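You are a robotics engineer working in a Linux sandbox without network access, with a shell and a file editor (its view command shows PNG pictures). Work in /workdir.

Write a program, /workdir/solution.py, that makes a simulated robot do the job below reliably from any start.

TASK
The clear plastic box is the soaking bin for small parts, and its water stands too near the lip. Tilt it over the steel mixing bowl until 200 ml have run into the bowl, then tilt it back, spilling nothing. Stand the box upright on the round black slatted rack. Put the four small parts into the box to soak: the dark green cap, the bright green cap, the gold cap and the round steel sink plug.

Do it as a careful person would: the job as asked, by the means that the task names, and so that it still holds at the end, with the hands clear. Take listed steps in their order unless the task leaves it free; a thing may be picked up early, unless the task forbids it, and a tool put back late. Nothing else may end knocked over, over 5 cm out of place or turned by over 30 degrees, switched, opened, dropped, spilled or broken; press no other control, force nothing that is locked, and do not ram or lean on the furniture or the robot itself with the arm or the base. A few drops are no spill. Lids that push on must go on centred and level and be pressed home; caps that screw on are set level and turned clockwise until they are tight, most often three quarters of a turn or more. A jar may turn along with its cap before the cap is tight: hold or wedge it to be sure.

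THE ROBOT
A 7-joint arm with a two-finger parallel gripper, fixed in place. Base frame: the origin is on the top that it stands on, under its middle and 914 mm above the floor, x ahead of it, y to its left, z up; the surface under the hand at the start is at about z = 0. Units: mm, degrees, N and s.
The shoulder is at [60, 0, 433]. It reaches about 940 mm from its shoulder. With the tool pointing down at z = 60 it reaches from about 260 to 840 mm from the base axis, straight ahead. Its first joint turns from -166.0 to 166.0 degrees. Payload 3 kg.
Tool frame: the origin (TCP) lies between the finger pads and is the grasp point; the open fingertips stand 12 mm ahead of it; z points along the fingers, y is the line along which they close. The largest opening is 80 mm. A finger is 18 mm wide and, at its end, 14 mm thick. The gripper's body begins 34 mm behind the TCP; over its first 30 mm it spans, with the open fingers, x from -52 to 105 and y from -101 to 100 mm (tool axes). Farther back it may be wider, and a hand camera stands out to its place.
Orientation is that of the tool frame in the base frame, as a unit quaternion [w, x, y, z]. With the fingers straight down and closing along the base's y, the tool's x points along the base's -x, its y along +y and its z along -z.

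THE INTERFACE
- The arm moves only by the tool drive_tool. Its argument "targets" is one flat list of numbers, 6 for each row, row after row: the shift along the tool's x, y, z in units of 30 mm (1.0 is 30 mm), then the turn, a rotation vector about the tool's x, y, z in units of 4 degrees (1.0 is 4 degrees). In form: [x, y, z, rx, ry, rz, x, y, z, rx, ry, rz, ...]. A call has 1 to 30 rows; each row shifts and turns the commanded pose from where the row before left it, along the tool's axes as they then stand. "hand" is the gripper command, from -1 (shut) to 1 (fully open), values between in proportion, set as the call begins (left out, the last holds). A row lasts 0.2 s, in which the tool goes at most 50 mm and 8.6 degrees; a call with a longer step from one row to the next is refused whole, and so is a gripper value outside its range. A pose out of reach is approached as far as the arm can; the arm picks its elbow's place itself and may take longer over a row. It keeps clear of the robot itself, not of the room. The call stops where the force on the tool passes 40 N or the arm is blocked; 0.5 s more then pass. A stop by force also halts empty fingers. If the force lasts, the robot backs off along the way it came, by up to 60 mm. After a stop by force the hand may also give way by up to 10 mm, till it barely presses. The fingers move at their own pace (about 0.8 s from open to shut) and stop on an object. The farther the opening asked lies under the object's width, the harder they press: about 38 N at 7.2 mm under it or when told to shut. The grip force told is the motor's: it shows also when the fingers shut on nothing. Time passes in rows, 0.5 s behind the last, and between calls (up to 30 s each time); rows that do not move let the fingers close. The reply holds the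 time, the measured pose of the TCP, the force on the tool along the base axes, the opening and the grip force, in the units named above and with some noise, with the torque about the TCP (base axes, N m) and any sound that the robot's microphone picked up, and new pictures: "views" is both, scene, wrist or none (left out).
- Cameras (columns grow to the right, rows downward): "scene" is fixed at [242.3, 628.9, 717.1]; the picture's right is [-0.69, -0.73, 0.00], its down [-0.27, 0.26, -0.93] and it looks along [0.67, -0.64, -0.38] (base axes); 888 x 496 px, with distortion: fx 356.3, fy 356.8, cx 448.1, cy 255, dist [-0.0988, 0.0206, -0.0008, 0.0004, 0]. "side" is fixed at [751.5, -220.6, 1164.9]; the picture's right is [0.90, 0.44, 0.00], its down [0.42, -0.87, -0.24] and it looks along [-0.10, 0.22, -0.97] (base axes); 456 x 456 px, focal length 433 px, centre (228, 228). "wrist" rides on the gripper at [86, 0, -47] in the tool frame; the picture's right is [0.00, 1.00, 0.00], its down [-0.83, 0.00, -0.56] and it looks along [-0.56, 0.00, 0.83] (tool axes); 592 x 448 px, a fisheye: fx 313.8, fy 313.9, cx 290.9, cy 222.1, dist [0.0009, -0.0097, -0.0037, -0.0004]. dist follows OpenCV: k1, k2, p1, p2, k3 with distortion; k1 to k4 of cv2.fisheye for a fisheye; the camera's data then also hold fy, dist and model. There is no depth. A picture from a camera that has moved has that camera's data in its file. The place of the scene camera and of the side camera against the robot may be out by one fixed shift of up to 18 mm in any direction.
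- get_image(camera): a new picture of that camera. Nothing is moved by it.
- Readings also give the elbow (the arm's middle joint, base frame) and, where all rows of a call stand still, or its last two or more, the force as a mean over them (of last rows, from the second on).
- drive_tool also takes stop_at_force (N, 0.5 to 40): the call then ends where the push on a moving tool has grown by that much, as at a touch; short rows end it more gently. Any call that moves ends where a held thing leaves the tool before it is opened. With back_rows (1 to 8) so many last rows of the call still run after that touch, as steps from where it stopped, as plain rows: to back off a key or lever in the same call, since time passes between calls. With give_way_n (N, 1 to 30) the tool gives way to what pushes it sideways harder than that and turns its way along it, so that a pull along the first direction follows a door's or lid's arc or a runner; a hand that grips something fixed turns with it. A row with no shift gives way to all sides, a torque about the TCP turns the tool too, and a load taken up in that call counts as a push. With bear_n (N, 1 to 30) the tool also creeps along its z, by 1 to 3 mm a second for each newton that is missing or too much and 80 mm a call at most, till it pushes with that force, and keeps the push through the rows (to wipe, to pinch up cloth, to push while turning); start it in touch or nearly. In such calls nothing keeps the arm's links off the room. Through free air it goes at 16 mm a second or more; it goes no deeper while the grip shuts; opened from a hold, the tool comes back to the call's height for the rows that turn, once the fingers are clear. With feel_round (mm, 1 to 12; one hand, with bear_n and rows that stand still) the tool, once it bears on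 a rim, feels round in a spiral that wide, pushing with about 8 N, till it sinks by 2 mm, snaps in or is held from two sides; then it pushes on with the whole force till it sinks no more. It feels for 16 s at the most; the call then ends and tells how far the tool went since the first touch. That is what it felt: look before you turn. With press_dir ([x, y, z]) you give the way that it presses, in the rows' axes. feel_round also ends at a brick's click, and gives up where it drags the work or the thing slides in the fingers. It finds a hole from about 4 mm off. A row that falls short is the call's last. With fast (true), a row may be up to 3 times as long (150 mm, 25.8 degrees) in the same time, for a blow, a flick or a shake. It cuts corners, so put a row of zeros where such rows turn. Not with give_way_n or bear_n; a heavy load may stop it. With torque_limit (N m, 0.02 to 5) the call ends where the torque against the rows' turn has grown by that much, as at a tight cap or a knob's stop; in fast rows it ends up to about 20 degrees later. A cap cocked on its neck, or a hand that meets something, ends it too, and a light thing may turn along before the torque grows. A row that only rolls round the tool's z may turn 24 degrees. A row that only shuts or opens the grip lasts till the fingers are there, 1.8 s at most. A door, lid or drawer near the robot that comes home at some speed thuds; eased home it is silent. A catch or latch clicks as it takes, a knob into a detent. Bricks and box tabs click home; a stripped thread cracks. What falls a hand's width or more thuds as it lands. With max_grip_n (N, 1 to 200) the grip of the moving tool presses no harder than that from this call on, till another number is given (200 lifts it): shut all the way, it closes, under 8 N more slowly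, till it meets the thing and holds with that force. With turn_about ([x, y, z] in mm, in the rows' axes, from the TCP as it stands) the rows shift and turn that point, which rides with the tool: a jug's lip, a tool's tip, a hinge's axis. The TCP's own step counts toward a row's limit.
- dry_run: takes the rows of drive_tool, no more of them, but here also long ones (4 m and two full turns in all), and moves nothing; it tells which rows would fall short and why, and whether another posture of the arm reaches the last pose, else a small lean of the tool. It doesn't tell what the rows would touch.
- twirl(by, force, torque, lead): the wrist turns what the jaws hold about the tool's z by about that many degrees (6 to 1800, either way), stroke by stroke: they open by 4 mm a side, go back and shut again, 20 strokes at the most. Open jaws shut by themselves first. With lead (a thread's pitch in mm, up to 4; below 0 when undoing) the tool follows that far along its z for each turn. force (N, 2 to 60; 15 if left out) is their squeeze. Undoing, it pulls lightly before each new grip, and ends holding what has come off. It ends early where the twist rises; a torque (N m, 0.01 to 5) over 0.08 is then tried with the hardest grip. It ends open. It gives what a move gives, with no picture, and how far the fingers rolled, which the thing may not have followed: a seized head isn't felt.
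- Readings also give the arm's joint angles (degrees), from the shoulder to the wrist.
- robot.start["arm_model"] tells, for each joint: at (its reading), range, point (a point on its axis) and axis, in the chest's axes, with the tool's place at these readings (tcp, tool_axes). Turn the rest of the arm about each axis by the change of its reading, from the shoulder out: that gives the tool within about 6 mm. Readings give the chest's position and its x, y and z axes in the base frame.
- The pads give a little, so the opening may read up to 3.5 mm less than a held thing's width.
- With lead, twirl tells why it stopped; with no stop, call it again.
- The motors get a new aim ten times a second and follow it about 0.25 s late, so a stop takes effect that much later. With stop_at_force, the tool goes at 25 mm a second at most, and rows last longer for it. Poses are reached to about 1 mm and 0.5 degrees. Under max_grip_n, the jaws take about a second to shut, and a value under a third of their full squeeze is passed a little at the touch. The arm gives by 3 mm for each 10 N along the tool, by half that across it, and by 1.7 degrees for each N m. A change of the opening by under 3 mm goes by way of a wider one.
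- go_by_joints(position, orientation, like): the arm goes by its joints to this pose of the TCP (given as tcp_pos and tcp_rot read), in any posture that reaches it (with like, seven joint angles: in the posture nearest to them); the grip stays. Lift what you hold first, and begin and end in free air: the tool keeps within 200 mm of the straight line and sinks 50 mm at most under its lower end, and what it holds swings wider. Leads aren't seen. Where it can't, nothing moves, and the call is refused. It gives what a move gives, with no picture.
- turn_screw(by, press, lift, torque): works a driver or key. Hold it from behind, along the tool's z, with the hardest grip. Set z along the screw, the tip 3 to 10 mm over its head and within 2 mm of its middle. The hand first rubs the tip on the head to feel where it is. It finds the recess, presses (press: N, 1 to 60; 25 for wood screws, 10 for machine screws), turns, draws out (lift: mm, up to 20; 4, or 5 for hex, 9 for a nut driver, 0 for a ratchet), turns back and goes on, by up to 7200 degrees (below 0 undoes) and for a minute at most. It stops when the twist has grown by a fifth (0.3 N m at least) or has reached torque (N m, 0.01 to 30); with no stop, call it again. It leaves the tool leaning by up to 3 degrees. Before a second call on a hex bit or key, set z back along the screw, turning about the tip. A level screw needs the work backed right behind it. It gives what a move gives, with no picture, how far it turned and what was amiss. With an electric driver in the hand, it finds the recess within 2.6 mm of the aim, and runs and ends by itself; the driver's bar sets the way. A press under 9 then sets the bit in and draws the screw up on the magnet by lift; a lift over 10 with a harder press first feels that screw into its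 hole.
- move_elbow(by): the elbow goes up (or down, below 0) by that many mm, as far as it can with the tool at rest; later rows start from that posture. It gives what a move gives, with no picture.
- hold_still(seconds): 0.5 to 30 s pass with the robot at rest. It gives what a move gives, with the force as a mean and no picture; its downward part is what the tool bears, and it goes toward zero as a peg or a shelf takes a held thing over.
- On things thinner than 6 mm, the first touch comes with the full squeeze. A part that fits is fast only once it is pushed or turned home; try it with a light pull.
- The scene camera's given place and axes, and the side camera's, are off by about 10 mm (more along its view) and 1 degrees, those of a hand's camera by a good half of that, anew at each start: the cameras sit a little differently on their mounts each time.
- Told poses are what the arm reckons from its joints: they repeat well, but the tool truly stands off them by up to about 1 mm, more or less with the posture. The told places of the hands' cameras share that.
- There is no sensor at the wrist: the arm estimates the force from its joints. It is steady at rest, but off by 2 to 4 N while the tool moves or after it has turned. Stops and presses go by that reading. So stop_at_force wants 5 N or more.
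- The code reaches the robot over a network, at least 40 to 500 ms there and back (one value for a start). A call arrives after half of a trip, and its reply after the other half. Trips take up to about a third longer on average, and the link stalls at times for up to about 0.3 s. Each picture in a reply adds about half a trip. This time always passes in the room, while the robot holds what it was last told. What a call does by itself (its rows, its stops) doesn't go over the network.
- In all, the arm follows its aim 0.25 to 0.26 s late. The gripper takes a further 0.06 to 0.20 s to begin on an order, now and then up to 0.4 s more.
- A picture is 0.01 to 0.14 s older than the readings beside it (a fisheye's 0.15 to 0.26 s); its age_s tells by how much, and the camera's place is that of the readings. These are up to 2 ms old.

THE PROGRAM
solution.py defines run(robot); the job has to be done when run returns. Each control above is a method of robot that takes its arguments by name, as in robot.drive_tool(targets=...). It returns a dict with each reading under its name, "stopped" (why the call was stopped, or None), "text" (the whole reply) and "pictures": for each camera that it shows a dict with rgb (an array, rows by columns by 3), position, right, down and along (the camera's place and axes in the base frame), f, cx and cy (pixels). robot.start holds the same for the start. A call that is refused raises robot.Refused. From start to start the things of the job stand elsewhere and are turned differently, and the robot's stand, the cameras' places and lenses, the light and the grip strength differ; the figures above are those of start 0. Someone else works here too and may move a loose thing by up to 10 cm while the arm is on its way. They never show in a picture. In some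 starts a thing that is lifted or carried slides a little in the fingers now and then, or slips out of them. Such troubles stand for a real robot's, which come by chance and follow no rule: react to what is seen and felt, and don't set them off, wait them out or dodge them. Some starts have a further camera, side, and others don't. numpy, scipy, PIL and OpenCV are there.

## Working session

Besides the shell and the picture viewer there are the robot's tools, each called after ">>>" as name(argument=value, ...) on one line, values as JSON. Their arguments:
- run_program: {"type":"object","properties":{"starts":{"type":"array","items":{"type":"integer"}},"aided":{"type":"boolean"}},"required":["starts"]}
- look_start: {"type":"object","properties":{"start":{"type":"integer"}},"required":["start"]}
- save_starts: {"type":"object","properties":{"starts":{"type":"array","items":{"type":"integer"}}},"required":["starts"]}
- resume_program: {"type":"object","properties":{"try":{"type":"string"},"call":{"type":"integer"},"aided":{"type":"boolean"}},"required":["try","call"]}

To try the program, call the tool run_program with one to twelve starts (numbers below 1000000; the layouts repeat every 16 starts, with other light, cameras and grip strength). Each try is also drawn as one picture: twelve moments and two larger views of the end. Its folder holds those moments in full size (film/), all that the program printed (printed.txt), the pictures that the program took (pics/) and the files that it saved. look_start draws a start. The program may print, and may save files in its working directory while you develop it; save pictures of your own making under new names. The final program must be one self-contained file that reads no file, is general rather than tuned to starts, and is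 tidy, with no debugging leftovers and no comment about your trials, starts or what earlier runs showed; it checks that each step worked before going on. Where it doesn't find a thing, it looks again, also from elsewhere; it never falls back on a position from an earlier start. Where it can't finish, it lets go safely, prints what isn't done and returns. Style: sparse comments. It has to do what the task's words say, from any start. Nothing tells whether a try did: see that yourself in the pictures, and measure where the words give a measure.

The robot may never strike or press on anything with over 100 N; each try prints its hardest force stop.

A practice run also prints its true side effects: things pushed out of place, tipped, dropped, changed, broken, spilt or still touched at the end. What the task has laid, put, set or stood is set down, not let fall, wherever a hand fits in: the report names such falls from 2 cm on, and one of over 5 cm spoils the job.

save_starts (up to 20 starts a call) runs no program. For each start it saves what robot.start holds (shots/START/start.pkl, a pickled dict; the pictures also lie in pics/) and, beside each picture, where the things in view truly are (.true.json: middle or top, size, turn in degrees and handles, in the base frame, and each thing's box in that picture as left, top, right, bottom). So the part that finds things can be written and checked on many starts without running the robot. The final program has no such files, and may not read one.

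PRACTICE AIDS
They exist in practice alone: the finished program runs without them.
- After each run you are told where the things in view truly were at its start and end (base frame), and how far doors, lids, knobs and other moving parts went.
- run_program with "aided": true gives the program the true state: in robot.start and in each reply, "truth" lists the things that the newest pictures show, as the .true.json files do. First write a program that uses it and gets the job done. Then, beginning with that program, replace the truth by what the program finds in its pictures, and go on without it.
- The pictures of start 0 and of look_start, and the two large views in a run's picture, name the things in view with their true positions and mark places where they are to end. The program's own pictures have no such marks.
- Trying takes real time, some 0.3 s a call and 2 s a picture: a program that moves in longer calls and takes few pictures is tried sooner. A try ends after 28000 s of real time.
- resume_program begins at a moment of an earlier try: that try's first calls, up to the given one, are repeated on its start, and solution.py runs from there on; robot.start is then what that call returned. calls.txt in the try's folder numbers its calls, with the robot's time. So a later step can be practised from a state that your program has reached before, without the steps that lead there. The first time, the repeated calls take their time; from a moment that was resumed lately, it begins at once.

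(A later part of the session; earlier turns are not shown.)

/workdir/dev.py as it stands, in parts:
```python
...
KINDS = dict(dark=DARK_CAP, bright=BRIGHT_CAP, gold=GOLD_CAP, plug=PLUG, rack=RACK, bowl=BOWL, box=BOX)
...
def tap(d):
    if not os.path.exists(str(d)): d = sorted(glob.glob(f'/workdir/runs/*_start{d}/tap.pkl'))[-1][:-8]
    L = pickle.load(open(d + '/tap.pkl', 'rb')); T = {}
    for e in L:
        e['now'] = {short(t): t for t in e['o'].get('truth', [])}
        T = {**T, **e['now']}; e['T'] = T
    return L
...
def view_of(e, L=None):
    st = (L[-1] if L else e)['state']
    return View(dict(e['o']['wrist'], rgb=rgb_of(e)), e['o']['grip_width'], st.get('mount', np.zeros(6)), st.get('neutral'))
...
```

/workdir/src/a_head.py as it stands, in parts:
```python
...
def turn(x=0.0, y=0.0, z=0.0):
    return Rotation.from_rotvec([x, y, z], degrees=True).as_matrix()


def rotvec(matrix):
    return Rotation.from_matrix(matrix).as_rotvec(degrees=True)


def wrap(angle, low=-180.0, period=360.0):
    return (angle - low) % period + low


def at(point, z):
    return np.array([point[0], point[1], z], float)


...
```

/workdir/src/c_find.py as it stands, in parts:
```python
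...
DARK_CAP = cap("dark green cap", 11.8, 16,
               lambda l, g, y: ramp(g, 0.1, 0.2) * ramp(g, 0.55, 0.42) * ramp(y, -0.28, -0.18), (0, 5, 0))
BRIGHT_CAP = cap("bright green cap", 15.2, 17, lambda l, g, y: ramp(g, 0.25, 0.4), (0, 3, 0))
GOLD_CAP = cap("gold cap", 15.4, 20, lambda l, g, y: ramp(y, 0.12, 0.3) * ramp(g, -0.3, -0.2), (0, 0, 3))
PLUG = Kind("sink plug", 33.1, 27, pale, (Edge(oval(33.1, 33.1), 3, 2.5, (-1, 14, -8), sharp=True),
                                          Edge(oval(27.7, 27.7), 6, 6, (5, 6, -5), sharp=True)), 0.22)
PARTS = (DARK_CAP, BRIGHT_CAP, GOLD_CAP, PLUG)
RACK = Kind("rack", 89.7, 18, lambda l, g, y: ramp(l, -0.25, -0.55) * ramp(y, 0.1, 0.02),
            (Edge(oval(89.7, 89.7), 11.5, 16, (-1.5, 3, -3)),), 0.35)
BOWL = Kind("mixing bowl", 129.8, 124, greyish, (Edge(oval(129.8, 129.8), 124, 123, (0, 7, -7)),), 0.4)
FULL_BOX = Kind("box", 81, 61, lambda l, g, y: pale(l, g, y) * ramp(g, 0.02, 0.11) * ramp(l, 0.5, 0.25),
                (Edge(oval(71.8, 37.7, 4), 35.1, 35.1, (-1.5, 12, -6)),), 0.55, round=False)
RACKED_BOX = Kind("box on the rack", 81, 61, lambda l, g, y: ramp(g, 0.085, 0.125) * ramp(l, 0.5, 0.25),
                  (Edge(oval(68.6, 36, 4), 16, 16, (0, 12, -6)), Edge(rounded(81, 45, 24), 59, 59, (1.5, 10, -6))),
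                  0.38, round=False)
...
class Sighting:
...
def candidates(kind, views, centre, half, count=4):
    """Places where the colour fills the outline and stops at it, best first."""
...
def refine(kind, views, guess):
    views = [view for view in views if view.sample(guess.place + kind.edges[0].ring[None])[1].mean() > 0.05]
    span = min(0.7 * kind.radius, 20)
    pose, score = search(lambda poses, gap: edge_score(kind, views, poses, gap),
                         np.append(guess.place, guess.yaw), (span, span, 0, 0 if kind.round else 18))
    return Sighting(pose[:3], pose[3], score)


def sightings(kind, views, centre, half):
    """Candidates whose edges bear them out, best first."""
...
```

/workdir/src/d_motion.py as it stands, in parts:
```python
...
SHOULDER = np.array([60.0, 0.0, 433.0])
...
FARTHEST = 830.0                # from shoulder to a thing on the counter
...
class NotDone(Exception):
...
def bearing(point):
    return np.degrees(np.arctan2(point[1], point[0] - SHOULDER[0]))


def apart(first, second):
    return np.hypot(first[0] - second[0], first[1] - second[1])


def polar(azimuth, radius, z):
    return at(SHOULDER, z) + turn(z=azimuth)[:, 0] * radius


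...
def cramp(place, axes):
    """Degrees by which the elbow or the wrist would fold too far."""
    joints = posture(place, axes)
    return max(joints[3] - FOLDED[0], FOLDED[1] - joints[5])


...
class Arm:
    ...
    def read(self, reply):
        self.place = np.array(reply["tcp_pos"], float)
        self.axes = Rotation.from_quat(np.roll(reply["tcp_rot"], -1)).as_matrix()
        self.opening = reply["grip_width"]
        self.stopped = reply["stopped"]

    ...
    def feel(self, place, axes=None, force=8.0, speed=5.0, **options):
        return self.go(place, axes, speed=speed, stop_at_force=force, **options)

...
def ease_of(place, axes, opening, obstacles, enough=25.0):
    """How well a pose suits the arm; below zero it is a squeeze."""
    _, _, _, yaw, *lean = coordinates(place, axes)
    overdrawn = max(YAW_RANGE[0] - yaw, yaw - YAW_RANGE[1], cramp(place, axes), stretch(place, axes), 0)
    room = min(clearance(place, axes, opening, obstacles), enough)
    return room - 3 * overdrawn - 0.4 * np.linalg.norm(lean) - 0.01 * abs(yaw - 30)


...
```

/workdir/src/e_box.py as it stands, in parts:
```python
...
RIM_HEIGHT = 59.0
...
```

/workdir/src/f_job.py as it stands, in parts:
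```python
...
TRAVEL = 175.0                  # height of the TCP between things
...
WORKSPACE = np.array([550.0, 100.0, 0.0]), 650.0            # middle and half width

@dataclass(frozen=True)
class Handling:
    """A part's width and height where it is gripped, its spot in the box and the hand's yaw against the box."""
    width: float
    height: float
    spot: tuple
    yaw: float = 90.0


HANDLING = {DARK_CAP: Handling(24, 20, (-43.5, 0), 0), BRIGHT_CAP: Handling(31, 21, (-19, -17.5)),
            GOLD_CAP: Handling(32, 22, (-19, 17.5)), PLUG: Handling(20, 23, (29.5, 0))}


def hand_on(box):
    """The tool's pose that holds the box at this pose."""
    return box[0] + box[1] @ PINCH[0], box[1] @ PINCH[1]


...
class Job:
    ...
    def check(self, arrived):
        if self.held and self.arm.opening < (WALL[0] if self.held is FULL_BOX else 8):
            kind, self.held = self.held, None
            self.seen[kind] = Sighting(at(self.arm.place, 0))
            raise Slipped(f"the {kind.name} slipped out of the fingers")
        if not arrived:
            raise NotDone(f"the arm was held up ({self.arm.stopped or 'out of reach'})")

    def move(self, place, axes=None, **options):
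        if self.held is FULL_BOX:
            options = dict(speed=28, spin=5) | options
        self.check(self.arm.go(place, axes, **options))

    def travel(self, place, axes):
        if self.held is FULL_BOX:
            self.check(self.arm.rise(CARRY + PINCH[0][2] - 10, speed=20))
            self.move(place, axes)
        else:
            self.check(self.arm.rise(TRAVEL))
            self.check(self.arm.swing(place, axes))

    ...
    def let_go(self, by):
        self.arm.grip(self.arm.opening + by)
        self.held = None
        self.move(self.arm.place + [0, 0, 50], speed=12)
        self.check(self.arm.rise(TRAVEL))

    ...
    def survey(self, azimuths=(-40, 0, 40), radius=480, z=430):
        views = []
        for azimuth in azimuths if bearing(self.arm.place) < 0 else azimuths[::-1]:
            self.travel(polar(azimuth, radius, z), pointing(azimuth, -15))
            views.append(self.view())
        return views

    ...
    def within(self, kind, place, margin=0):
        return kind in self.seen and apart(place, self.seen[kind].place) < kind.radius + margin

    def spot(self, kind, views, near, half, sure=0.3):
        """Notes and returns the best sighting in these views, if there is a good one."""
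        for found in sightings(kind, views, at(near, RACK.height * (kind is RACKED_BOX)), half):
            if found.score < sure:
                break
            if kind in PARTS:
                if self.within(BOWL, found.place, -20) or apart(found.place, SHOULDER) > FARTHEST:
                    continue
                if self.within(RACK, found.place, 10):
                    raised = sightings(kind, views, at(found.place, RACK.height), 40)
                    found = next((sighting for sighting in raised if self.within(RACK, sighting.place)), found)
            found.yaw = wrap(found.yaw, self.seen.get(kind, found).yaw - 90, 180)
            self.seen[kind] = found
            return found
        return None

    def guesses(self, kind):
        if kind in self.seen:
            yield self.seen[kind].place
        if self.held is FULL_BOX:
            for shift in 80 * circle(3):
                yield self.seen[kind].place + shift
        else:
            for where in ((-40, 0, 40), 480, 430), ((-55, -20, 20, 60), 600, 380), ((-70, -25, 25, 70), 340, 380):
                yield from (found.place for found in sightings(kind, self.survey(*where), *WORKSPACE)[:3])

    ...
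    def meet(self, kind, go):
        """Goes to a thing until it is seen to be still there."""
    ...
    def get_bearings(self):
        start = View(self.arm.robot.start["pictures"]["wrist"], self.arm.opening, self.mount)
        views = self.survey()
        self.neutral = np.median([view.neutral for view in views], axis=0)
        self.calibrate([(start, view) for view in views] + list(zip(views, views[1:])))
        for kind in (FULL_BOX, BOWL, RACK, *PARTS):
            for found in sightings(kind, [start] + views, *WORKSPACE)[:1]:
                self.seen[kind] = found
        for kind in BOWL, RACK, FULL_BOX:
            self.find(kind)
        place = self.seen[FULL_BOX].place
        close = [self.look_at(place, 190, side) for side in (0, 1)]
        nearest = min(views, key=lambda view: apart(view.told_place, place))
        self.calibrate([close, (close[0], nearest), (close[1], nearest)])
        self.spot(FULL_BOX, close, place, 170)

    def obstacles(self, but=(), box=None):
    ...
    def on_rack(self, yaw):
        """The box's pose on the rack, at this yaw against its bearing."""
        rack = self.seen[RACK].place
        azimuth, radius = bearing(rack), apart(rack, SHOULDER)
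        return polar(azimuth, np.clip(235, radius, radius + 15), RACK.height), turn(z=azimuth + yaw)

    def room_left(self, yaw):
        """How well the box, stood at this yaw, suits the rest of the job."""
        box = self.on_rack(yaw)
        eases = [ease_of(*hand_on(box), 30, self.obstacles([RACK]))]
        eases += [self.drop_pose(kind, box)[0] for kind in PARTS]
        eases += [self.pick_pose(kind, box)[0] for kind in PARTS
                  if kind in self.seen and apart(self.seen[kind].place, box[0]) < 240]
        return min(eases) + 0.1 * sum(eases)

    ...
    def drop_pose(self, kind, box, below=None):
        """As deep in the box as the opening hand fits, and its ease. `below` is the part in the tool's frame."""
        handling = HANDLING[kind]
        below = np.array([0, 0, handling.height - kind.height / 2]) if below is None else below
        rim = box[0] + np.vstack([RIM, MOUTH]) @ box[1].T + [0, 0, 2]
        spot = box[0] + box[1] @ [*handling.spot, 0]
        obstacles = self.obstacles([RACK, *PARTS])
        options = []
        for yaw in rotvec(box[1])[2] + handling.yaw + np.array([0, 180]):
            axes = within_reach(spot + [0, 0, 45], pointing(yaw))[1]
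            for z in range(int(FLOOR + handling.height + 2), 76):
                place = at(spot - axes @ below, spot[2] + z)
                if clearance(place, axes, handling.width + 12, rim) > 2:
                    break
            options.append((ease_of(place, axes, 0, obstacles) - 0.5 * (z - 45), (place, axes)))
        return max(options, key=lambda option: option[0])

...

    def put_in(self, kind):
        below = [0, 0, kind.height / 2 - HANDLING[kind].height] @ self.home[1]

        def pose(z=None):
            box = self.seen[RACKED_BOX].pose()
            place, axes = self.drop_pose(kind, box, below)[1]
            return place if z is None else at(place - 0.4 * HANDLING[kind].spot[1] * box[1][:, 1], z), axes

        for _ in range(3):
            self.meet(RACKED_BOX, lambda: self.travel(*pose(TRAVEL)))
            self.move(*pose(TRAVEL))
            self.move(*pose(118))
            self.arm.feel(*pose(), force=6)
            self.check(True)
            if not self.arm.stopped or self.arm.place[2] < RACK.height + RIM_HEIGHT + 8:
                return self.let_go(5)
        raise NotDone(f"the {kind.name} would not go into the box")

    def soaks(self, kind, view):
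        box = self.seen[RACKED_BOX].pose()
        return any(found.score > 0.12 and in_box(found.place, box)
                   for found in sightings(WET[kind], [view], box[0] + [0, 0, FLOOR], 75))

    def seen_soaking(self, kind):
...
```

View /workdir/v/m.png

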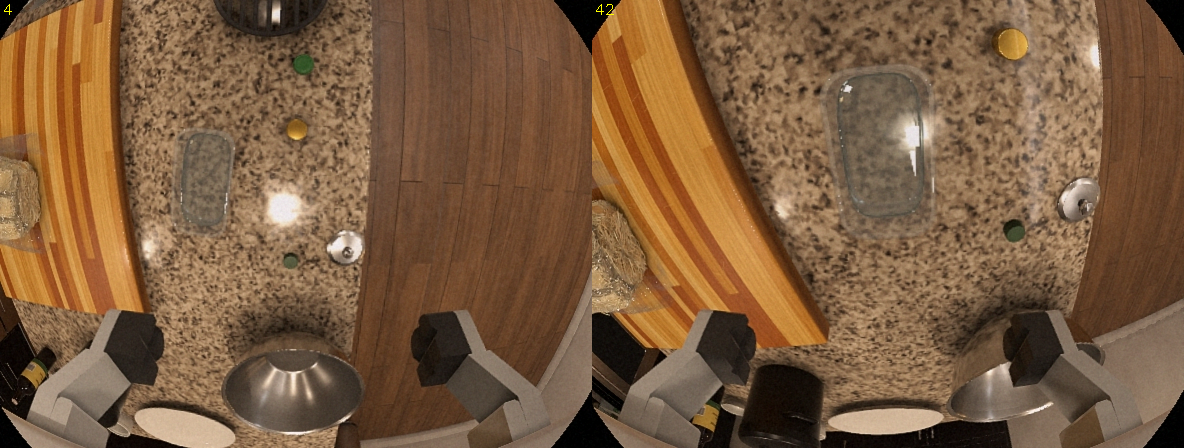

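```bash
cd /workdir; python3 - <<'E'
from dev import *
L=tap(217); c=np.array([266.,-29,0])
ns=[e['n'] for e in L[:43] if 'wrist' in e['o']]
V={n:view_of(L[n],L) for n in ns}
for grp in ([0,2,4,6],[10],[12],[14,16,18],[32,34,36,38],[40]):
    vs=[V[n] for n in grp]
    print(grp,L[grp[0]]['o']['tcp_pos'],[(s.place[:2].round(),round(float(s.score),2),round(refine(RACK,vs,s).score,2)) for s in candidates(RACK,vs,*WORKSPACE)],'true',round(refine(RACK,vs,Sighting(c)).score,2),[round(float(s.score),2) for s in candidates(RACK,vs,c,20)])
print('survey rank of truth')
for d in sorted(glob.glob('runs/0[23]*/tap.pkl')):
    if d[5:8] not in ('022','025','030'): continue
    L=tap(d[:-8]); sv=[view_of(e,L) for e in L[:7] if 'wrist' in e['o']]; out=[]
    for k,K in KINDS.items():
        c=np.array(L[7]['T'][k]['centre']); cs=candidates(K,sv,*WORKSPACE,count=30)
        r=[i for i,s in enumerate(cs) if apart(s.place,c)<25]
        if not r or r[0]>0: out.append((k,r[:1],round(float(cs[r[0]].score),2) if r else 0))
    if out: print(d[-11:-8],out,end='; ')
E
```

```text
[0, 2, 4, 6] [555.7, 20.8, 416.3] [(array([1016., -450.]), 0.33, np.float64(0.49)), (array([308., -22.]), 0.33, np.float64(0.16)), (array([1156.,   98.]), 0.22, np.float64(0.13)), (array([897.,  -2.]), 0.22, np.float64(0.09))] true 0.72 [0.28]
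[10] [694.9, -296.0, 259.9] [(array([1016., -450.]), 0.4, np.float64(0.22)), (array([926., -42.]), 0.28, np.float64(0.09))] true 0.0 []
[12] [694.6, -295.6, 259.6] [(array([289., -42.]), 0.57, np.float64(0.7)), (array([1006., -441.]), 0.35, np.float64(0.46)), (array([936., -42.]), 0.32, np.float64(0.14)), (array([1156., -271.]), 0.17, np.float64(0.08))] true 0.7 [0.57]
[14, 16, 18] [427.4, -308.9, 430.1] [(array([308., -22.]), 0.31, np.float64(0.16)), (array([1146.,   -2.]), 0.23, np.float64(0.19)), (array([897.,  -2.]), 0.21, np.float64(0.09)), (array([189., 237.]), 0.18, np.float64(0.1))] true 0.73 [0.28]
[32, 34, 36, 38] [176.5, -319.6, 379.8] [(array([259., -32.]), 0.79, np.float64(0.74)), (array([ 49., 148.]), 0.47, np.float64(0.18)), (array([-60., 177.]), 0.27, np.float64(0.09))] true 0.74 [0.79]
[40] [386.3, -47.1, 259.8] [(array([269., -32.]), 0.72, np.float64(0.77)), (array([ 49., -42.]), 0.45, np.float64(0.23))] true 0.77 [0.73]
survey rank of truth
177 [('plug', [1], 0.65)]; 189 [('bowl', [], 0)]; 217 [('rack', [], 0)]; 
```

```bash
cd /workdir; python3 - <<'E'
p='src/f_job.py'; s=open(p).read()
a=s.index('@dataclass(frozen=True)\nclass Handling'); b=s.index('def hand_on')
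s=s[:a]+'''@dataclass(frozen=True)
class Handling:
    """A part's width and height at the grip; where in the box it goes down, and where it is slid to."""
    width: float
    height: float
    entry: tuple
    spot: tuple


# The hand is too wide for the box's ends, so the larger caps push the first one there.
HANDLING = {DARK_CAP: Handling(24, 20, (-22, 0), (-26, 0)), BRIGHT_CAP: Handling(31, 21, (6, -13), (-18, -17.5)),
            GOLD_CAP: Handling(32, 22, (10, 13), (-18, 17.5)), PLUG: Handling(20, 23, (31.5, 0), (28.5, 0))}


'''+s[b:]
s=s.replace("for yaw in rotvec(box[1])[2] + handling.yaw + np.array([0, 180]):","for yaw in rotvec(box[1])[2] + np.array([90, -90]):")
a=s.index('    def put_in(self'); b=s.index('    def soaks(self')
s=s[:a]+'''    def put_in(self, kind):
        handling = HANDLING[kind]
        below = [0, 0, kind.height / 2 - handling.height] @ self.home[1]

        def entry(z=None):
            box = self.seen[RACKED_BOX].pose()
            place, axes = self.drop_pose(kind, box, below)[1]
            place = place + box[1][:, :2] @ np.subtract(handling.entry, handling.spot)
            return at(place, z or place[2]), axes

        for _ in range(3):
            self.meet(RACKED_BOX, lambda: self.travel(*entry(TRAVEL)))
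            self.move(*entry(TRAVEL))
            self.move(*entry(118))
            self.arm.feel(*entry(), force=6)
            self.check(True)
            if not self.arm.stopped or self.arm.place[2] < RACK.height + RIM_HEIGHT + 8:
                place, axes = self.drop_pose(kind, self.seen[RACKED_BOX].pose(), below)[1]
                self.arm.feel(at(place, self.arm.place[2]), axes, speed=3)
                return self.let_go(5)
        raise NotDone(f"the {kind.name} would not go into the box")

'''+s[b:]
s=s.replace('''        eases = [ease_of(*hand_on(box), 30, self.obstacles([RACK]))]
''','''        place, axes = hand_on(box)
        eases = [ease_of(place + [0, 0, z], axes, 30, self.obstacles([RACK])) for z in (0, 15)]
''')
a=s.index('    def spot(self'); b=s.index('    def guesses(self')
s=s[:a]+'''    def sought(self, kind, views, centre, half):
        """Sightings that the arm could get at, best first."""
        return [found for found in sightings(kind, views, centre, half)
                if apart(found.place, SHOULDER) < FARTHEST + 200 * (kind is BOWL)
                and not (kind in PARTS and self.within(BOWL, found.place, -20))]

    def spot(self, kind, views, near, half, sure=0.3):
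        """Notes and returns the best sighting in these views, if there is a good one."""
        sights = self.sought(kind, views, at(near, RACK.height * (kind is RACKED_BOX)), half)
        if not sights or sights[0].score < sure:
            return None
        found = sights[0]
        if kind in PARTS and self.within(RACK, found.place, 10):
            raised = sightings(kind, views, at(found.place, RACK.height), 40)
            found = next((sight for sight in raised if self.within(RACK, sight.place)), found)
        found.yaw = wrap(found.yaw, self.seen.get(kind, found).yaw - 90, 180)
        self.seen[kind] = found
        return found

'''+s[b:]
s=s.replace("for found in sightings(kind, self.survey(*where), *WORKSPACE)[:3])","for found in self.sought(kind, self.survey(*where), *WORKSPACE)[:3])")
s=s.replace("for found in sightings(kind, [start] + views, *WORKSPACE)[:1]:","for found in self.sought(kind, [start] + views, *WORKSPACE)[:1]:")
s=s.replace("        views = self.survey()\n        self.neutral","        views = self.survey() + self.survey([0], 330, 400)\n        self.neutral")
open(p,'w').write(s)
E
python3 - <<'E'
from dev import *
for s in (215,217,218,214,210,219):
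  L=tap(s); e=[e for e in L if e['tag']=='stand_box/find/look_at'][-1]; i=e['n']
  class R: start=e['o']
  j=Job(R); names={k.name:k for k in (*PARTS,RACK,BOWL,FULL_BOX,RACKED_BOX)}
  j.seen={names[k]:Sighting(*v) for k,v in L[i+1]['state']['seen'].items()}
  rack=j.seen[RACK].place; az,r=bearing(rack),apart(rack,SHOULDER)
  for off in ((15,28) if r<230 else (0,)):
    j.on_rack=lambda yaw:(polar(az,r+off,18),turn(z=az+yaw))
    y=max(range(-105,200,15),key=j.room_left); box=j.on_rack(y); p,A=hand_on(box)
    print(s,round(r),off,'yaw',y,round(j.room_left(y)),'cramp',[round(cramp(p+[0,0,z],A)) for z in (0,15,35)],[(round(d[0][2]-18),round(np.degrees(np.arccos(-d[1][2,2])))) for d in [j.drop_pose(k,box)[1] for k in PARTS]])
E
```

```text
215 213 15 yaw -90 38 cramp [-5, -3, -1] [(34, 5), (42, 12), (30, 0), (34, 5)]
215 213 28 yaw -90 41 cramp [-7, -5, -3] [(30, 0), (37, 7), (30, 0), (30, 0)]
217 208 15 yaw -75 34 cramp [-4, -2, 0] [(38, 10), (48, 15), (41, 3), (34, 5)]
217 208 28 yaw -60 34 cramp [-5, -3, -1] [(39, 8), (48, 12), (29, 0), (29, 0)]
218 279 0 yaw 135 29 cramp [0, 2, 4] [(30, 0), (30, 0), (30, 0), (30, 0)]
214 303 0 yaw 30 45 cramp [-5, -3, -1] [(30, 0), (30, 0), (30, 0), (30, 0)]
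210 305 0 yaw 15 45 cramp [-7, -5, -3] [(30, 0), (30, 0), (30, 0), (30, 0)]
219 398 0 yaw -30 44 cramp [-27, -26, -25] [(30, 0), (30, 0), (30, 0), (30, 0)]
```

```bash
cd /workdir && cat mk.sh && wc -l src/*.py && cat src/a_head.py src/b_camera.py
```

```text
cd /workdir; if [ "$1" = final ]; then cat src/*.py > solution.py; else cat src/*.py tap.py > solution.py; fi; python3 -m pyflakes solution.py 2>/dev/null | head; python3 -c "import ast;ast.parse(open('/workdir/solution.py').read())"
   45 src/a_head.py
  139 src/b_camera.py
  181 src/c_find.py
  185 src/d_motion.py
   51 src/e_box.py
  470 src/f_job.py
 1071 total
"""Pour 200 ml from the soaking box into the bowl, stand the box on the rack and put four small parts into it."""
import itertools
from contextlib import suppress
from dataclasses import dataclass
from functools import partial

import cv2
import numpy as np
from scipy import ndimage
from scipy.optimize import brentq, least_squares
from scipy.spatial.transform import Rotation


# ---------------------------------------------------------------- geometry

def turn(x=0.0, y=0.0, z=0.0):
    return Rotation.from_rotvec([x, y, z], degrees=True).as_matrix()


def rotvec(matrix):
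    return Rotation.from_matrix(matrix).as_rotvec(degrees=True)


def wrap(angle, low=-180.0, period=360.0):
    return (angle - low) % period + low


def at(point, z):
    return np.array([point[0], point[1], z], float)


def circle(n):
    a = np.arange(n) * 2 * np.pi / n
    return np.stack([np.cos(a), np.sin(a), np.zeros(n)], 1)


def grid(centre, half, step, z=0.0):
    ticks = np.arange(-half, half + step / 2, step)
    x, y = np.meshgrid(centre[0] + ticks, centre[1] + ticks)
    return np.dstack([x, y, np.full_like(x, z)])


def blur(image, sigma):
    return cv2.GaussianBlur(image, (0, 0), sigma)


# ---------------------------------------------------------------- wrist camera

CAMERA_PLACE = np.array([86.0, 0.0, -47.0])
CAMERA_AXES = np.array([[0.0, -0.8268, -0.5625], [1.0, 0.0, 0.0], [0.0, -0.5625, 0.8268]])


def tones(rgb):
    """Logarithmic lightness, greenness and yellowness."""
    red, green, blue = np.moveaxis(np.log(rgb + 8), -1, 0)
    return np.dstack([np.log(rgb.mean(2) + 8), green - red, (red + green) / 2 - blue])


class View:
    """A wrist picture. `mount` is the shared correction of the camera's place and axes."""

    def __init__(self, picture, opening, mount, neutral=None):
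        self.rgb = picture["rgb"].astype(np.float32)
        self.told_place = np.array(picture["position"], float)
        self.told_axes = np.array([picture["right"], picture["down"], picture["along"]], float).T
        self.focal = np.array([picture["f"], picture["fy"]])
        self.middle = np.array([picture["cx"], picture["cy"]])
        self.dist = np.array(picture["dist"], float)
        self.mount = mount
        self.clear = self.unhidden(opening)
        self.tones = tones(self.rgb)
        self.neutral = self.counter_tone() if neutral is None else neutral
        self.tones -= self.neutral
        self.soft = blur(self.tones, 0.8)
        self.crisp = self.soft - blur(self.tones, 8.0)

    def pose(self, mount=None):
        mount = self.mount if mount is None else mount
        return self.told_place + self.told_axes @ mount[:3], self.told_axes @ turn(*mount[3:])

    def bend(self, angle):
        return angle * np.polyval([*self.dist[::-1], 1.0], angle * angle)

    def lens(self, local):
        radius = np.hypot(local[..., 0], local[..., 1]) + 1e-9
        angle = np.minimum(np.arctan2(radius, local[..., 2]), 1.4)
        return self.middle + self.focal * local[..., :2] * (self.bend(angle) / radius)[..., None]

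    def project(self, points):
        place, axes = self.pose()
        return self.lens((points - place) @ axes)

    def hit(self, pixels, z=0.0, mount=None):
        flat = (np.asarray(pixels, float) - self.middle) / self.focal
        radius = np.linalg.norm(flat, axis=-1, keepdims=True) + 1e-9
        angle = radius.copy()
        for _ in range(6):
            angle += radius - self.bend(angle)
        place, axes = self.pose(mount)
        rays = np.concatenate([flat / radius * np.sin(angle), np.cos(angle)], -1) @ axes.T
        return place + rays * ((z - place[2]) / np.minimum(rays[..., 2], -0.02))[..., None]

    def unhidden(self, opening):
        rows, columns = self.rgb.shape[:2]
        mask = np.zeros((rows, columns), np.uint8)
        cv2.circle(mask, tuple(int(v) for v in self.middle), int(1.01 * self.focal[0]), 1, -1)
        mask[:3] = mask[:, :3] = mask[:, -3:] = 0
        mask[int(0.87 * rows):] = 0
        for side in (-1, 1):
            corners = [(x, side * (opening / 2 + y), z) for x in (-13, 13)
                       for y, z in ((-4, 15), (18, 15), (-4, -34), (32, -34), (32, -20))]
            pixels = self.lens((np.array(corners) - CAMERA_PLACE) @ CAMERA_AXES)
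            cv2.fillConvexPoly(mask, cv2.convexHull(pixels.astype(np.int32)), 0)
        return mask

    def hide(self, points):
        """Leave out what a held thing covers."""
        cv2.fillConvexPoly(self.clear, cv2.convexHull(self.project(points).astype(np.int32)), 0)
        return self

    def counter_tone(self):
        """Tones of the speckled counter, which has more grain in all directions than anything else."""
        light = blur(self.tones[..., 0], 1.0)
        gx, gy = cv2.Sobel(light, -1, 1, 0), cv2.Sobel(light, -1, 0, 1)
        xx, yy, xy = (blur(np.clip(v, -0.3, 0.3), 6.0) for v in (gx * gx, gy * gy, gx * gy))
        grain = (xx + yy - np.hypot(xx - yy, 2 * xy)) * self.clear * (light > np.log(45))
        return np.median(self.tones[grain > np.percentile(grain, 90)], axis=0)

    def read(self, pixels, image):
        """Values of an image at pixels (rows x columns x 2), and which of these are in sight."""
        pixels = pixels.astype(np.float32)
        values = cv2.remap(image, pixels, None, cv2.INTER_LINEAR, borderMode=cv2.BORDER_REPLICATE)
        return values, cv2.remap(self.clear, pixels, None, cv2.INTER_NEAREST) > 0

    def sample(self, points, image=None):
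        return self.read(self.project(points), self.rgb if image is None else image)


def tie_points(first, second):
    """Pixels of the same spots of the counter's grain in two views."""
    low, high = sorted((first, second), key=lambda v: v.told_place[2])
    step = float(np.clip(high.told_place[2] / 330, 0.7, 1.6))
    centre = (2 * low.hit(low.middle) + high.hit(high.middle)) / 3
    points = grid(centre, 260 * step, step)
    images, seen = [], np.ones(points.shape[:2], np.uint8)
    for view in (first, second):
        values, clear = view.sample(points)
        grey = np.log(values.mean(2) + 10)
        images.append(blur(grey, 1.0) - blur(grey, 6.0))
        seen &= clear
    half, reach = 16, int(22 / step)
    margin = half + reach
    seen = cv2.erode(seen, np.ones((2 * half + 1,) * 2, np.uint8))
    pairs = []
    for i, j in itertools.product(range(margin, len(points) - margin, 26), repeat=2):
        if not seen[i, j]:
            continue
        patch = images[0][i - half:i + half + 1, j - half:j + half + 1]
        field = images[1][i - margin:i + margin + 1, j - margin:j + margin + 1]
        match = cv2.matchTemplate(field, patch, cv2.TM_CCOEFF_NORMED)
        _, best, _, (u, v) = cv2.minMaxLoc(match)
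        if best < 0.7 or not (0 < u < 2 * reach and 0 < v < 2 * reach):
            continue
        shift = [u - reach + vertex(match[v, u - 1:u + 2]), v - reach + vertex(match[v - 1:v + 2, u]), 0]
        cv2.circle(match, (u, v), 5, 0, -1)
        if match.max() < best - 0.2:
            pairs.append((first.project(points[i, j]), second.project(points[i, j] + step * np.array(shift))))
    return first, second, np.array(pairs).reshape(-1, 2, 2), step


def vertex(three):
    return 0.5 * (three[0] - three[2]) / min(three[0] - 2 * three[1] + three[2], -1e-9)


def fit_mount(ties, guess):
    """The correction of the camera's mount that makes the views agree on the counter."""
    def misfit(mount):
        gaps = [(a.hit(pixels[:, 0], 0, mount) - b.hit(pixels[:, 1], 0, mount))[:, :2].ravel() / step
                for a, b, pixels, step in ties if len(pixels)]
        return np.concatenate(gaps + [mount / [10, 10, 10, 1, 1, 1]])

    rough = least_squares(misfit, guess, loss="soft_l1", f_scale=1.0).x
    return least_squares(misfit, rough, loss="cauchy", f_scale=0.7).x
```

```bash
cd /workdir && cat src/f_job.py
```

```text
# ---------------------------------------------------------------- the job

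POUR_ML = 200.0
TRAVEL = 175.0                  # height of the TCP between things
CARRY = 150.0                   # height of the box's foot on its way
PINCH = np.array([0.0, 39.5, 46.5]), turn(x=-5) @ DOWN      # the tool on the box's long wall, in the box's frame
WALL = 1.0, 4.5                 # openings at which the fingers hold that wall
WORKSPACE = np.array([550.0, 100.0, 0.0]), 650.0            # middle and half width


@dataclass(frozen=True)
class Handling:
    """A part's width and height at the grip; where in the box it goes down, and where it is slid to."""
    width: float
    height: float
    entry: tuple
    spot: tuple


# The hand is too wide for the box's ends, so the larger caps push the first one there.
HANDLING = {DARK_CAP: Handling(24, 20, (-22, 0), (-26, 0)), BRIGHT_CAP: Handling(31, 21, (6, -13), (-18, -17.5)),
            GOLD_CAP: Handling(32, 22, (10, 13), (-18, 17.5)), PLUG: Handling(20, 23, (31.5, 0), (28.5, 0))}


def hand_on(box):
    """The tool's pose that holds the box at this pose."""
    return box[0] + box[1] @ PINCH[0], box[1] @ PINCH[1]


def pour_pose(lip, yaw, tilt, lift=0.0):
    axes = turn(z=yaw) @ turn(y=-tilt)
    below = ((SHELL - LIP) @ axes.T)[:, 2].min()
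    return hand_on((at(lip, BOWL.height + 17 + lift - below) - axes @ LIP, axes))


def pour_plan(bowl):
    """The lip's place over the bowl, as near its middle as the arm reaches, and the box's yaw."""
    azimuth, radius = bearing(bowl), apart(bowl, SHOULDER)
    for short in range(10, 101, 3):
        lip = polar(azimuth, radius - short, 0) + turn(z=azimuth)[:, 1] * 15
        if all(stretch(*pour_pose(lip, azimuth + 80, tilt)) < -3 for tilt in (0, 25, 50)):
            return lip, azimuth + 80
    raise NotDone("the mixing bowl is out of reach")


class Job:
    def __init__(self, robot):
        self.arm = Arm(robot)
        self.mount = np.zeros(6)
        self.ties = []
        self.neutral = None
        self.seen = {}
        self.held = None
        self.home = None        # the tool's pose where it took what it holds

    # ---- moving

    def check(self, arrived):
        if self.held and self.arm.opening < (WALL[0] if self.held is FULL_BOX else 8):
            kind, self.held = self.held, None
            self.seen[kind] = Sighting(at(self.arm.place, 0))
            raise Slipped(f"the {kind.name} slipped out of the fingers")
        if not arrived:
            raise NotDone(f"the arm was held up ({self.arm.stopped or 'out of reach'})")

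    def move(self, place, axes=None, **options):
        if self.held is FULL_BOX:
            options = dict(speed=28, spin=5) | options
        self.check(self.arm.go(place, axes, **options))

    def travel(self, place, axes):
        if self.held is FULL_BOX:
            self.check(self.arm.rise(CARRY + PINCH[0][2] - 10, speed=20))
            self.move(place, axes)
        else:
            self.check(self.arm.rise(TRAVEL))
            self.check(self.arm.swing(place, axes))

    def held_box(self):
        axes = self.arm.axes @ PINCH[1].T
        return self.arm.place - axes @ PINCH[0], axes

    def let_go(self, by):
        self.arm.grip(self.arm.opening + by)
        self.held = None
        self.move(self.arm.place + [0, 0, 50], speed=12)
        self.check(self.arm.rise(TRAVEL))

    # ---- looking

    def view(self, past_box=True):
        view = View(self.arm.picture(), self.arm.opening, self.mount, self.neutral)
        if past_box and self.held is FULL_BOX:
            place, axes = self.held_box()
            view.hide(place + SHELL @ axes.T)
        return view

    def calibrate(self, pairs):
        self.ties += [tie_points(*pair) for pair in pairs]
        self.mount[:] = fit_mount(self.ties, self.mount)

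    def survey(self, azimuths=(-40, 0, 40), radius=480, z=430):
        views = []
        for azimuth in azimuths if bearing(self.arm.place) < 0 else azimuths[::-1]:
            self.travel(polar(azimuth, radius, z), pointing(azimuth, -15))
            views.append(self.view())
        return views

    def look_at(self, place, z, side=0):
        """A view of this place with the TCP at height z; each side gives another."""
        azimuth, radius = bearing(place), apart(place, SHOULDER)
        if self.held is FULL_BOX:
            spins = [turn(z=azimuth + yaw) for yaw in (90, 45, 135, 0, -45, -85)]
            poses = [hand_on((polar(azimuth, distance, z - 50) - spin @ [30, 170, 0], spin))
                     for distance in (radius, np.clip(radius - 80, 350, 800)) for spin in spins]
            poses = [pose for pose in poses if stretch(*pose) < -3 and apart(pose[0], SHOULDER) > 300]
            self.travel(*poses[side % len(poses)])
        else:
            stand = np.clip(radius - 30, 330, 700)
            lean = np.clip(np.degrees(np.arctan2(radius - stand + 86, z + 47)) - 20, -20, 0)
            yaw = (0, 100, -70, 50, 150)[side % 5]
            self.travel(polar(azimuth, stand, z), turn(z=azimuth) @ turn(y=-lean) @ pointing(yaw))
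        return self.view()

    def within(self, kind, place, margin=0):
        return kind in self.seen and apart(place, self.seen[kind].place) < kind.radius + margin

    def sought(self, kind, views, centre, half):
        """Sightings that the arm could get at, best first."""
        return [found for found in sightings(kind, views, centre, half)
                if apart(found.place, SHOULDER) < FARTHEST + 200 * (kind is BOWL)
                and not (kind in PARTS and self.within(BOWL, found.place, -20))]

    def spot(self, kind, views, near, half, sure=0.3):
        """Notes and returns the best sighting in these views, if there is a good one."""
        sights = self.sought(kind, views, at(near, RACK.height * (kind is RACKED_BOX)), half)
        if not sights or sights[0].score < sure:
            return None
        found = sights[0]
        if kind in PARTS and self.within(RACK, found.place, 10):
            raised = sightings(kind, views, at(found.place, RACK.height), 40)
            found = next((sight for sight in raised if self.within(RACK, sight.place)), found)
        found.yaw = wrap(found.yaw, self.seen.get(kind, found).yaw - 90, 180)
        self.seen[kind] = found
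        return found

    def guesses(self, kind):
        if kind in self.seen:
            yield self.seen[kind].place
        if self.held is FULL_BOX:
            for shift in 80 * circle(3):
                yield self.seen[kind].place + shift
        else:
            for where in ((-40, 0, 40), 480, 430), ((-55, -20, 20, 60), 600, 380), ((-70, -25, 25, 70), 340, 380):
                yield from (found.place for found in self.sought(kind, self.survey(*where), *WORKSPACE)[:3])

    def find(self, kind, side=0):
        """Looks where the thing was, then further afield; what is doubtful from one side must show from two."""
        for count, guess in enumerate(self.guesses(kind)):
            views = []
            for sure in (0.3, 0.08 + 0.3 * kind.least):
                views.append(self.look_at(guess, 340 if kind is BOWL else 260, side + 2 * count + len(views)))
                if found := self.spot(kind, views, guess, 170, sure):
                    for other in PARTS:
                        if other is not kind and other in self.seen:
                            self.spot(other, views, self.seen[other].place, 110)
                    return found
        raise NotDone(f"the {kind.name} was not found")

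    def confirm(self, kind):
        """Whether a new view shows the thing about where it was; its place is then brought up to date."""
        found = refine(kind, [self.view()], self.seen[kind])
        if found.score >= kind.least:
            self.seen[kind] = found
        return found.score >= kind.least

    def meet(self, kind, go):
        """Goes to a thing until it is seen to be still there."""
        steady = False
        for side in range(5):
            before = self.seen[kind].place
            go()
            if steady or self.confirm(kind) and apart(self.seen[kind].place, before) < 12:
                return
            steady = apart(self.find(kind, side).place, before) < 8
        raise NotDone(f"the {kind.name} does not stay in place")

    def close_in(self, kind, pose, opening, distances):
        """Brings the open fingers round a thing, looking again on the way. Tells whether they got there."""
        place, axes = pose()
        self.travel(at(place - 160 * axes[:, 2], place[2] + 160), axes)
        for distance in distances:
            if not (self.arm.feel(place - distance * axes[:, 2], axes, force=15, hand=opening / 40 - 1)
                    and self.confirm(kind)):
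                break
            place, axes = pose()
        else:
            if self.arm.feel(place, axes, force=10):
                return True
        self.move(place - 140 * axes[:, 2], axes, speed=25)
        return False

    def get_bearings(self):
        start = View(self.arm.robot.start["pictures"]["wrist"], self.arm.opening, self.mount)
        views = self.survey() + self.survey([0], 330, 400)
        self.neutral = np.median([view.neutral for view in views], axis=0)
        self.calibrate([(start, view) for view in views] + list(zip(views, views[1:])))
        for kind in (FULL_BOX, BOWL, RACK, *PARTS):
            for found in self.sought(kind, [start] + views, *WORKSPACE)[:1]:
                self.seen[kind] = found
        for kind in BOWL, RACK, FULL_BOX:
            self.find(kind)
        place = self.seen[FULL_BOX].place
        close = [self.look_at(place, 190, side) for side in (0, 1)]
        nearest = min(views, key=lambda view: apart(view.told_place, place))
        self.calibrate([close, (close[0], nearest), (close[1], nearest)])
        self.spot(FULL_BOX, close, place, 170)

    def obstacles(self, but=(), box=None):
        points = [STAND]
        for kind, found in self.seen.items():
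            if kind.round and kind not in but:
                ring = circle(int(kind.radius / 2) + 8)
                rings = {BOWL: [(131, 126), (115, 70)], PLUG: [(34, 8), (10, 28)]}.get(kind)
                points += [found.place + radius * ring + [0, 0, z]
                           for radius, z in rings or [(kind.radius + 1, kind.height + 2)]]
        if box:
            points.append(box[0] + SHELL @ box[1].T + [0, 0, 2])
        return np.vstack(points)

    # ---- the box

    def sag(self):
        """How much lower the box may hang once its rim has slid in between the pads."""
        return 40.0 * (self.arm.opening > WALL[1])

    def check_hold(self):
        if not WALL[0] < self.arm.opening < WALL[1]:
            raise Slipped("the box is not held by its wall")

    def take_box(self):
        found = self.seen[FULL_BOX]
        sides = [Sighting(found.place, found.yaw + flip) for flip in (0, 180)]
        self.seen[FULL_BOX] = max(sides, key=lambda side: ease_of(*hand_on(side.pose()), 36, self.obstacles()))
        if not self.close_in(FULL_BOX, lambda: hand_on(self.seen[FULL_BOX].pose()), 36, (105, 40)):
            raise Slipped("the box was not where it had been seen")
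        self.arm.grip(0)
        self.held, self.home = FULL_BOX, (self.arm.place, self.arm.axes)
        for z, speed in (40, 5), (CARRY, 20):
            self.check_hold()
            self.move(self.home[0] + [0, 0, z], speed=speed)
        self.check_hold()

    def bring_box(self):
        """Takes the box to the bowl; with a poor hold it is set down and taken anew."""
        for attempt in range(1, 7):
            with suppress(Slipped):
                self.take_box()
                self.meet(BOWL, lambda: self.travel(*pour_pose(*pour_plan(self.seen[BOWL].place), 0, lift=40)))
                return self.check_hold()
            self.give_back()
            self.find(FULL_BOX, attempt)
        raise NotDone("the box could not be held")

    def tilt(self, plan, start, end):
        """Turns the box about its lip, slowly where water runs."""
        stages = [(start, end)] if end < start else [(start, 15), (15, 32), (32, end)]
        for a, b in stages:
            spin = 0.6 if 15 <= a < b else 2
            self.check(self.arm.follow(lambda t: pour_pose(*plan, a + t * (b - a), self.sag() / 2), spin=spin))

    def pour(self):
        plan = pour_plan(self.seen[BOWL].place)
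        self.move(*pour_pose(*plan, 0))
        tilt = tilt_for(POUR_ML)
        for _ in range(3):
            self.tilt(plan, 0, tilt)
            self.arm.wait(6)
            self.tilt(plan, tilt, 0)
            self.arm.wait(2)
            level = level_in(self.view(past_box=False), *self.held_box())
            if level is None or poured_at(level) > POUR_ML - 25:
                return
            tilt += min(tilt_for(POUR_ML) - tilt_for(max(poured_at(level), 50)), 10)
        raise NotDone(f"only about {poured_at(level):.0f} ml were poured")

    def on_rack(self, yaw):
        """The box's pose on the rack, at this yaw against its bearing."""
        rack = self.seen[RACK].place
        azimuth, radius = bearing(rack), apart(rack, SHOULDER)
        return polar(azimuth, np.clip(235, radius, radius + 15), RACK.height), turn(z=azimuth + yaw)

    def room_left(self, yaw):
        """How well the box, stood at this yaw, suits the rest of the job."""
        box = self.on_rack(yaw)
        place, axes = hand_on(box)
        eases = [ease_of(place + [0, 0, z], axes, 30, self.obstacles([RACK])) for z in (0, 15)]
        eases += [self.drop_pose(kind, box)[0] for kind in PARTS]
        eases += [self.pick_pose(kind, box)[0] for kind in PARTS
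                  if kind in self.seen and apart(self.seen[kind].place, box[0]) < 240]
        return min(eases) + 0.1 * sum(eases)

    def hover_over_rack(self, yaw):
        place, axes = hand_on(self.on_rack(yaw))
        self.travel(place + [0, 0, CARRY - 40], axes)
        self.move(place + [0, 0, 35 + self.sag()], axes, speed=20)

    def stand_box(self):
        for attempt in range(4):
            self.find(RACK, attempt)
            yaw = max(range(-105, 200, 15), key=self.room_left)
            self.meet(RACK, partial(self.hover_over_rack, yaw))
            place, axes = hand_on(self.on_rack(yaw))
            if self.arm.feel(place + [0, 0, 14], axes):
                self.arm.feel(place - [0, 0, 7], axes, speed=1)
            self.check(True)
            foot, axes = self.held_box()
            if self.arm.stopped and foot[2] < RACK.height + 16 + self.sag() / 2:
                del self.seen[FULL_BOX]
                self.seen[RACKED_BOX] = Sighting(at(foot, RACK.height), rotvec(axes)[2])
                self.release_box()
                if not self.confirm(RACKED_BOX):
                    self.find(RACKED_BOX)
                return
        raise NotDone("the box found no footing on the rack")

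    def release_box(self):
        """Sinks with a loose grip first, or the rim may hang on the outer pad and be dragged along."""
        self.arm.grip(self.arm.opening + 4)
        self.arm.feel(self.arm.place - [0, 0, 6], speed=2)
        self.let_go(19)

    # ---- the parts

    def pick_pose(self, kind, box, shunned=()):
        """The roomiest way to a part, unlike those that have failed, and its ease."""
        handling = HANDLING[kind]
        place = self.seen[kind].place + [0, 0, handling.height]
        obstacles = self.obstacles([kind, RACK] if self.seen[kind].place[2] else [kind], box)
        obstacles = np.vstack([obstacles[np.linalg.norm(obstacles - place, axis=1) < 260], STAND[:1]])
        poses = [within_reach(place, pointing(bearing(place) + yaw, lean))
                 for yaw in range(-105, 200, 15) for lean in (0, -10, 10, -20, 20, -30, 30)]
        eases = [ease_of(*pose, handling.width + 24, obstacles)
                 - sum(10 * (pose[1][:, 1] @ axes[:, 1]) ** 2 for axes in shunned) for pose in poses]
        return max(zip(eases, poses), key=lambda option: option[0])

    def drop_pose(self, kind, box, below=None):
        """As deep in the box as the opening hand fits, and its ease. `below` is the part in the tool's frame."""
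        handling = HANDLING[kind]
        below = np.array([0, 0, handling.height - kind.height / 2]) if below is None else below
        rim = box[0] + np.vstack([RIM, MOUTH]) @ box[1].T + [0, 0, 2]
        spot = box[0] + box[1] @ [*handling.spot, 0]
        obstacles = self.obstacles([RACK, *PARTS])
        options = []
        for yaw in rotvec(box[1])[2] + np.array([90, -90]):
            axes = within_reach(spot + [0, 0, 45], pointing(yaw))[1]
            for z in range(int(FLOOR + handling.height + 2), 76):
                place = at(spot - axes @ below, spot[2] + z)
                if clearance(place, axes, handling.width + 12, rim) > 2:
                    break
            options.append((ease_of(place, axes, 0, obstacles) - 0.5 * (z - 45), (place, axes)))
        return max(options, key=lambda option: option[0])

    def pick(self, kind, shunned):
        """Tells whether the part is in the fingers."""
        handling = HANDLING[kind]
        axes = self.pick_pose(kind, self.seen[RACKED_BOX].pose(), shunned)[1][1]
        opening = handling.width + 24
        if self.close_in(kind, lambda: (self.seen[kind].place + [0, 0, handling.height], axes), opening, (130, 50)):
            self.arm.grip(0)
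            if 10 < self.arm.opening < handling.width + 4:
                self.held, self.home = kind, (self.arm.place, axes)
                self.move(self.arm.place - 150 * axes[:, 2], speed=25)
                return True
            self.let_go(20)
        shunned.append(axes)
        return False

    def put_in(self, kind):
        handling = HANDLING[kind]
        below = [0, 0, kind.height / 2 - handling.height] @ self.home[1]

        def entry(z=None):
            box = self.seen[RACKED_BOX].pose()
            place, axes = self.drop_pose(kind, box, below)[1]
            place = place + box[1][:, :2] @ np.subtract(handling.entry, handling.spot)
            return at(place, z or place[2]), axes

        for _ in range(3):
            self.meet(RACKED_BOX, lambda: self.travel(*entry(TRAVEL)))
            self.move(*entry(TRAVEL))
            self.move(*entry(118))
            self.arm.feel(*entry(), force=6)
            self.check(True)
            if not self.arm.stopped or self.arm.place[2] < RACK.height + RIM_HEIGHT + 8:
                place, axes = self.drop_pose(kind, self.seen[RACKED_BOX].pose(), below)[1]
                self.arm.feel(at(place, self.arm.place[2]), axes, speed=3)
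                return self.let_go(5)
        raise NotDone(f"the {kind.name} would not go into the box")

    def soaks(self, kind, view):
        box = self.seen[RACKED_BOX].pose()
        return any(found.score > 0.12 and in_box(found.place, box)
                   for found in sightings(WET[kind], [view], box[0] + [0, 0, FLOOR], 75))

    def seen_soaking(self, kind):
        place = self.seen[RACKED_BOX].place
        return any(self.soaks(kind, self.look_at(place, 200, side)) for side in range(3))

    def soak(self, kind):
        shunned = []
        for attempt in range(10):
            if in_box(self.find(kind, attempt).place, self.seen[RACKED_BOX].pose()):
                break
            try:
                if not self.pick(kind, shunned):
                    continue
                self.put_in(kind)
                if self.soaks(kind, self.view()) or self.seen_soaking(kind):
                    break
            except Slipped:
                if apart(self.arm.place, self.seen[RACKED_BOX].place) < 130 and self.seen_soaking(kind):
                    break
        else:
            raise NotDone(f"the {kind.name} could not be picked up")
        del self.seen[kind]

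    # ---- all in order

    def give_back(self):
        """Sets down what is held where it was taken, and leaves the hand clear."""
        if self.held:
            place, axes = self.home
            if apart(self.arm.place, place) > 40:
                self.travel(place + [0, 0, CARRY], axes)
            if self.arm.place[2] > place[2] + 60:
                self.move(place + [0, 0, 60], axes, speed=20)
            self.arm.feel(place, axes, speed=3)
            self.let_go(28)
        self.arm.rise(TRAVEL + 50)

    def attempt(self, steps, what):
        try:
            for step in steps:
                step()
            return True
        except (NotDone, self.arm.robot.Refused) as why:
            print(f"Not done: {what}, as {why}.")
        with suppress(NotDone, self.arm.robot.Refused):
            self.give_back()
        return False

    def run(self):
        if not (self.attempt([self.get_bearings, self.bring_box, self.pour], "the pour and all after it")
                and self.attempt([self.stand_box], "standing the box on the rack and filling it")):
            return
        for kind in PARTS:
            self.attempt([partial(self.soak, kind)], f"soaking the {kind.name}")
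        self.attempt([self.last_look], "the last check")

    def last_look(self):
        self.meet(RACKED_BOX, lambda: None)
        if apart(self.seen[RACKED_BOX].place, self.seen[RACK].place) > 40:
            raise NotDone("the box no longer stands on the middle of the rack")
        self.give_back()


def run(robot):
    Job(robot).run()
```

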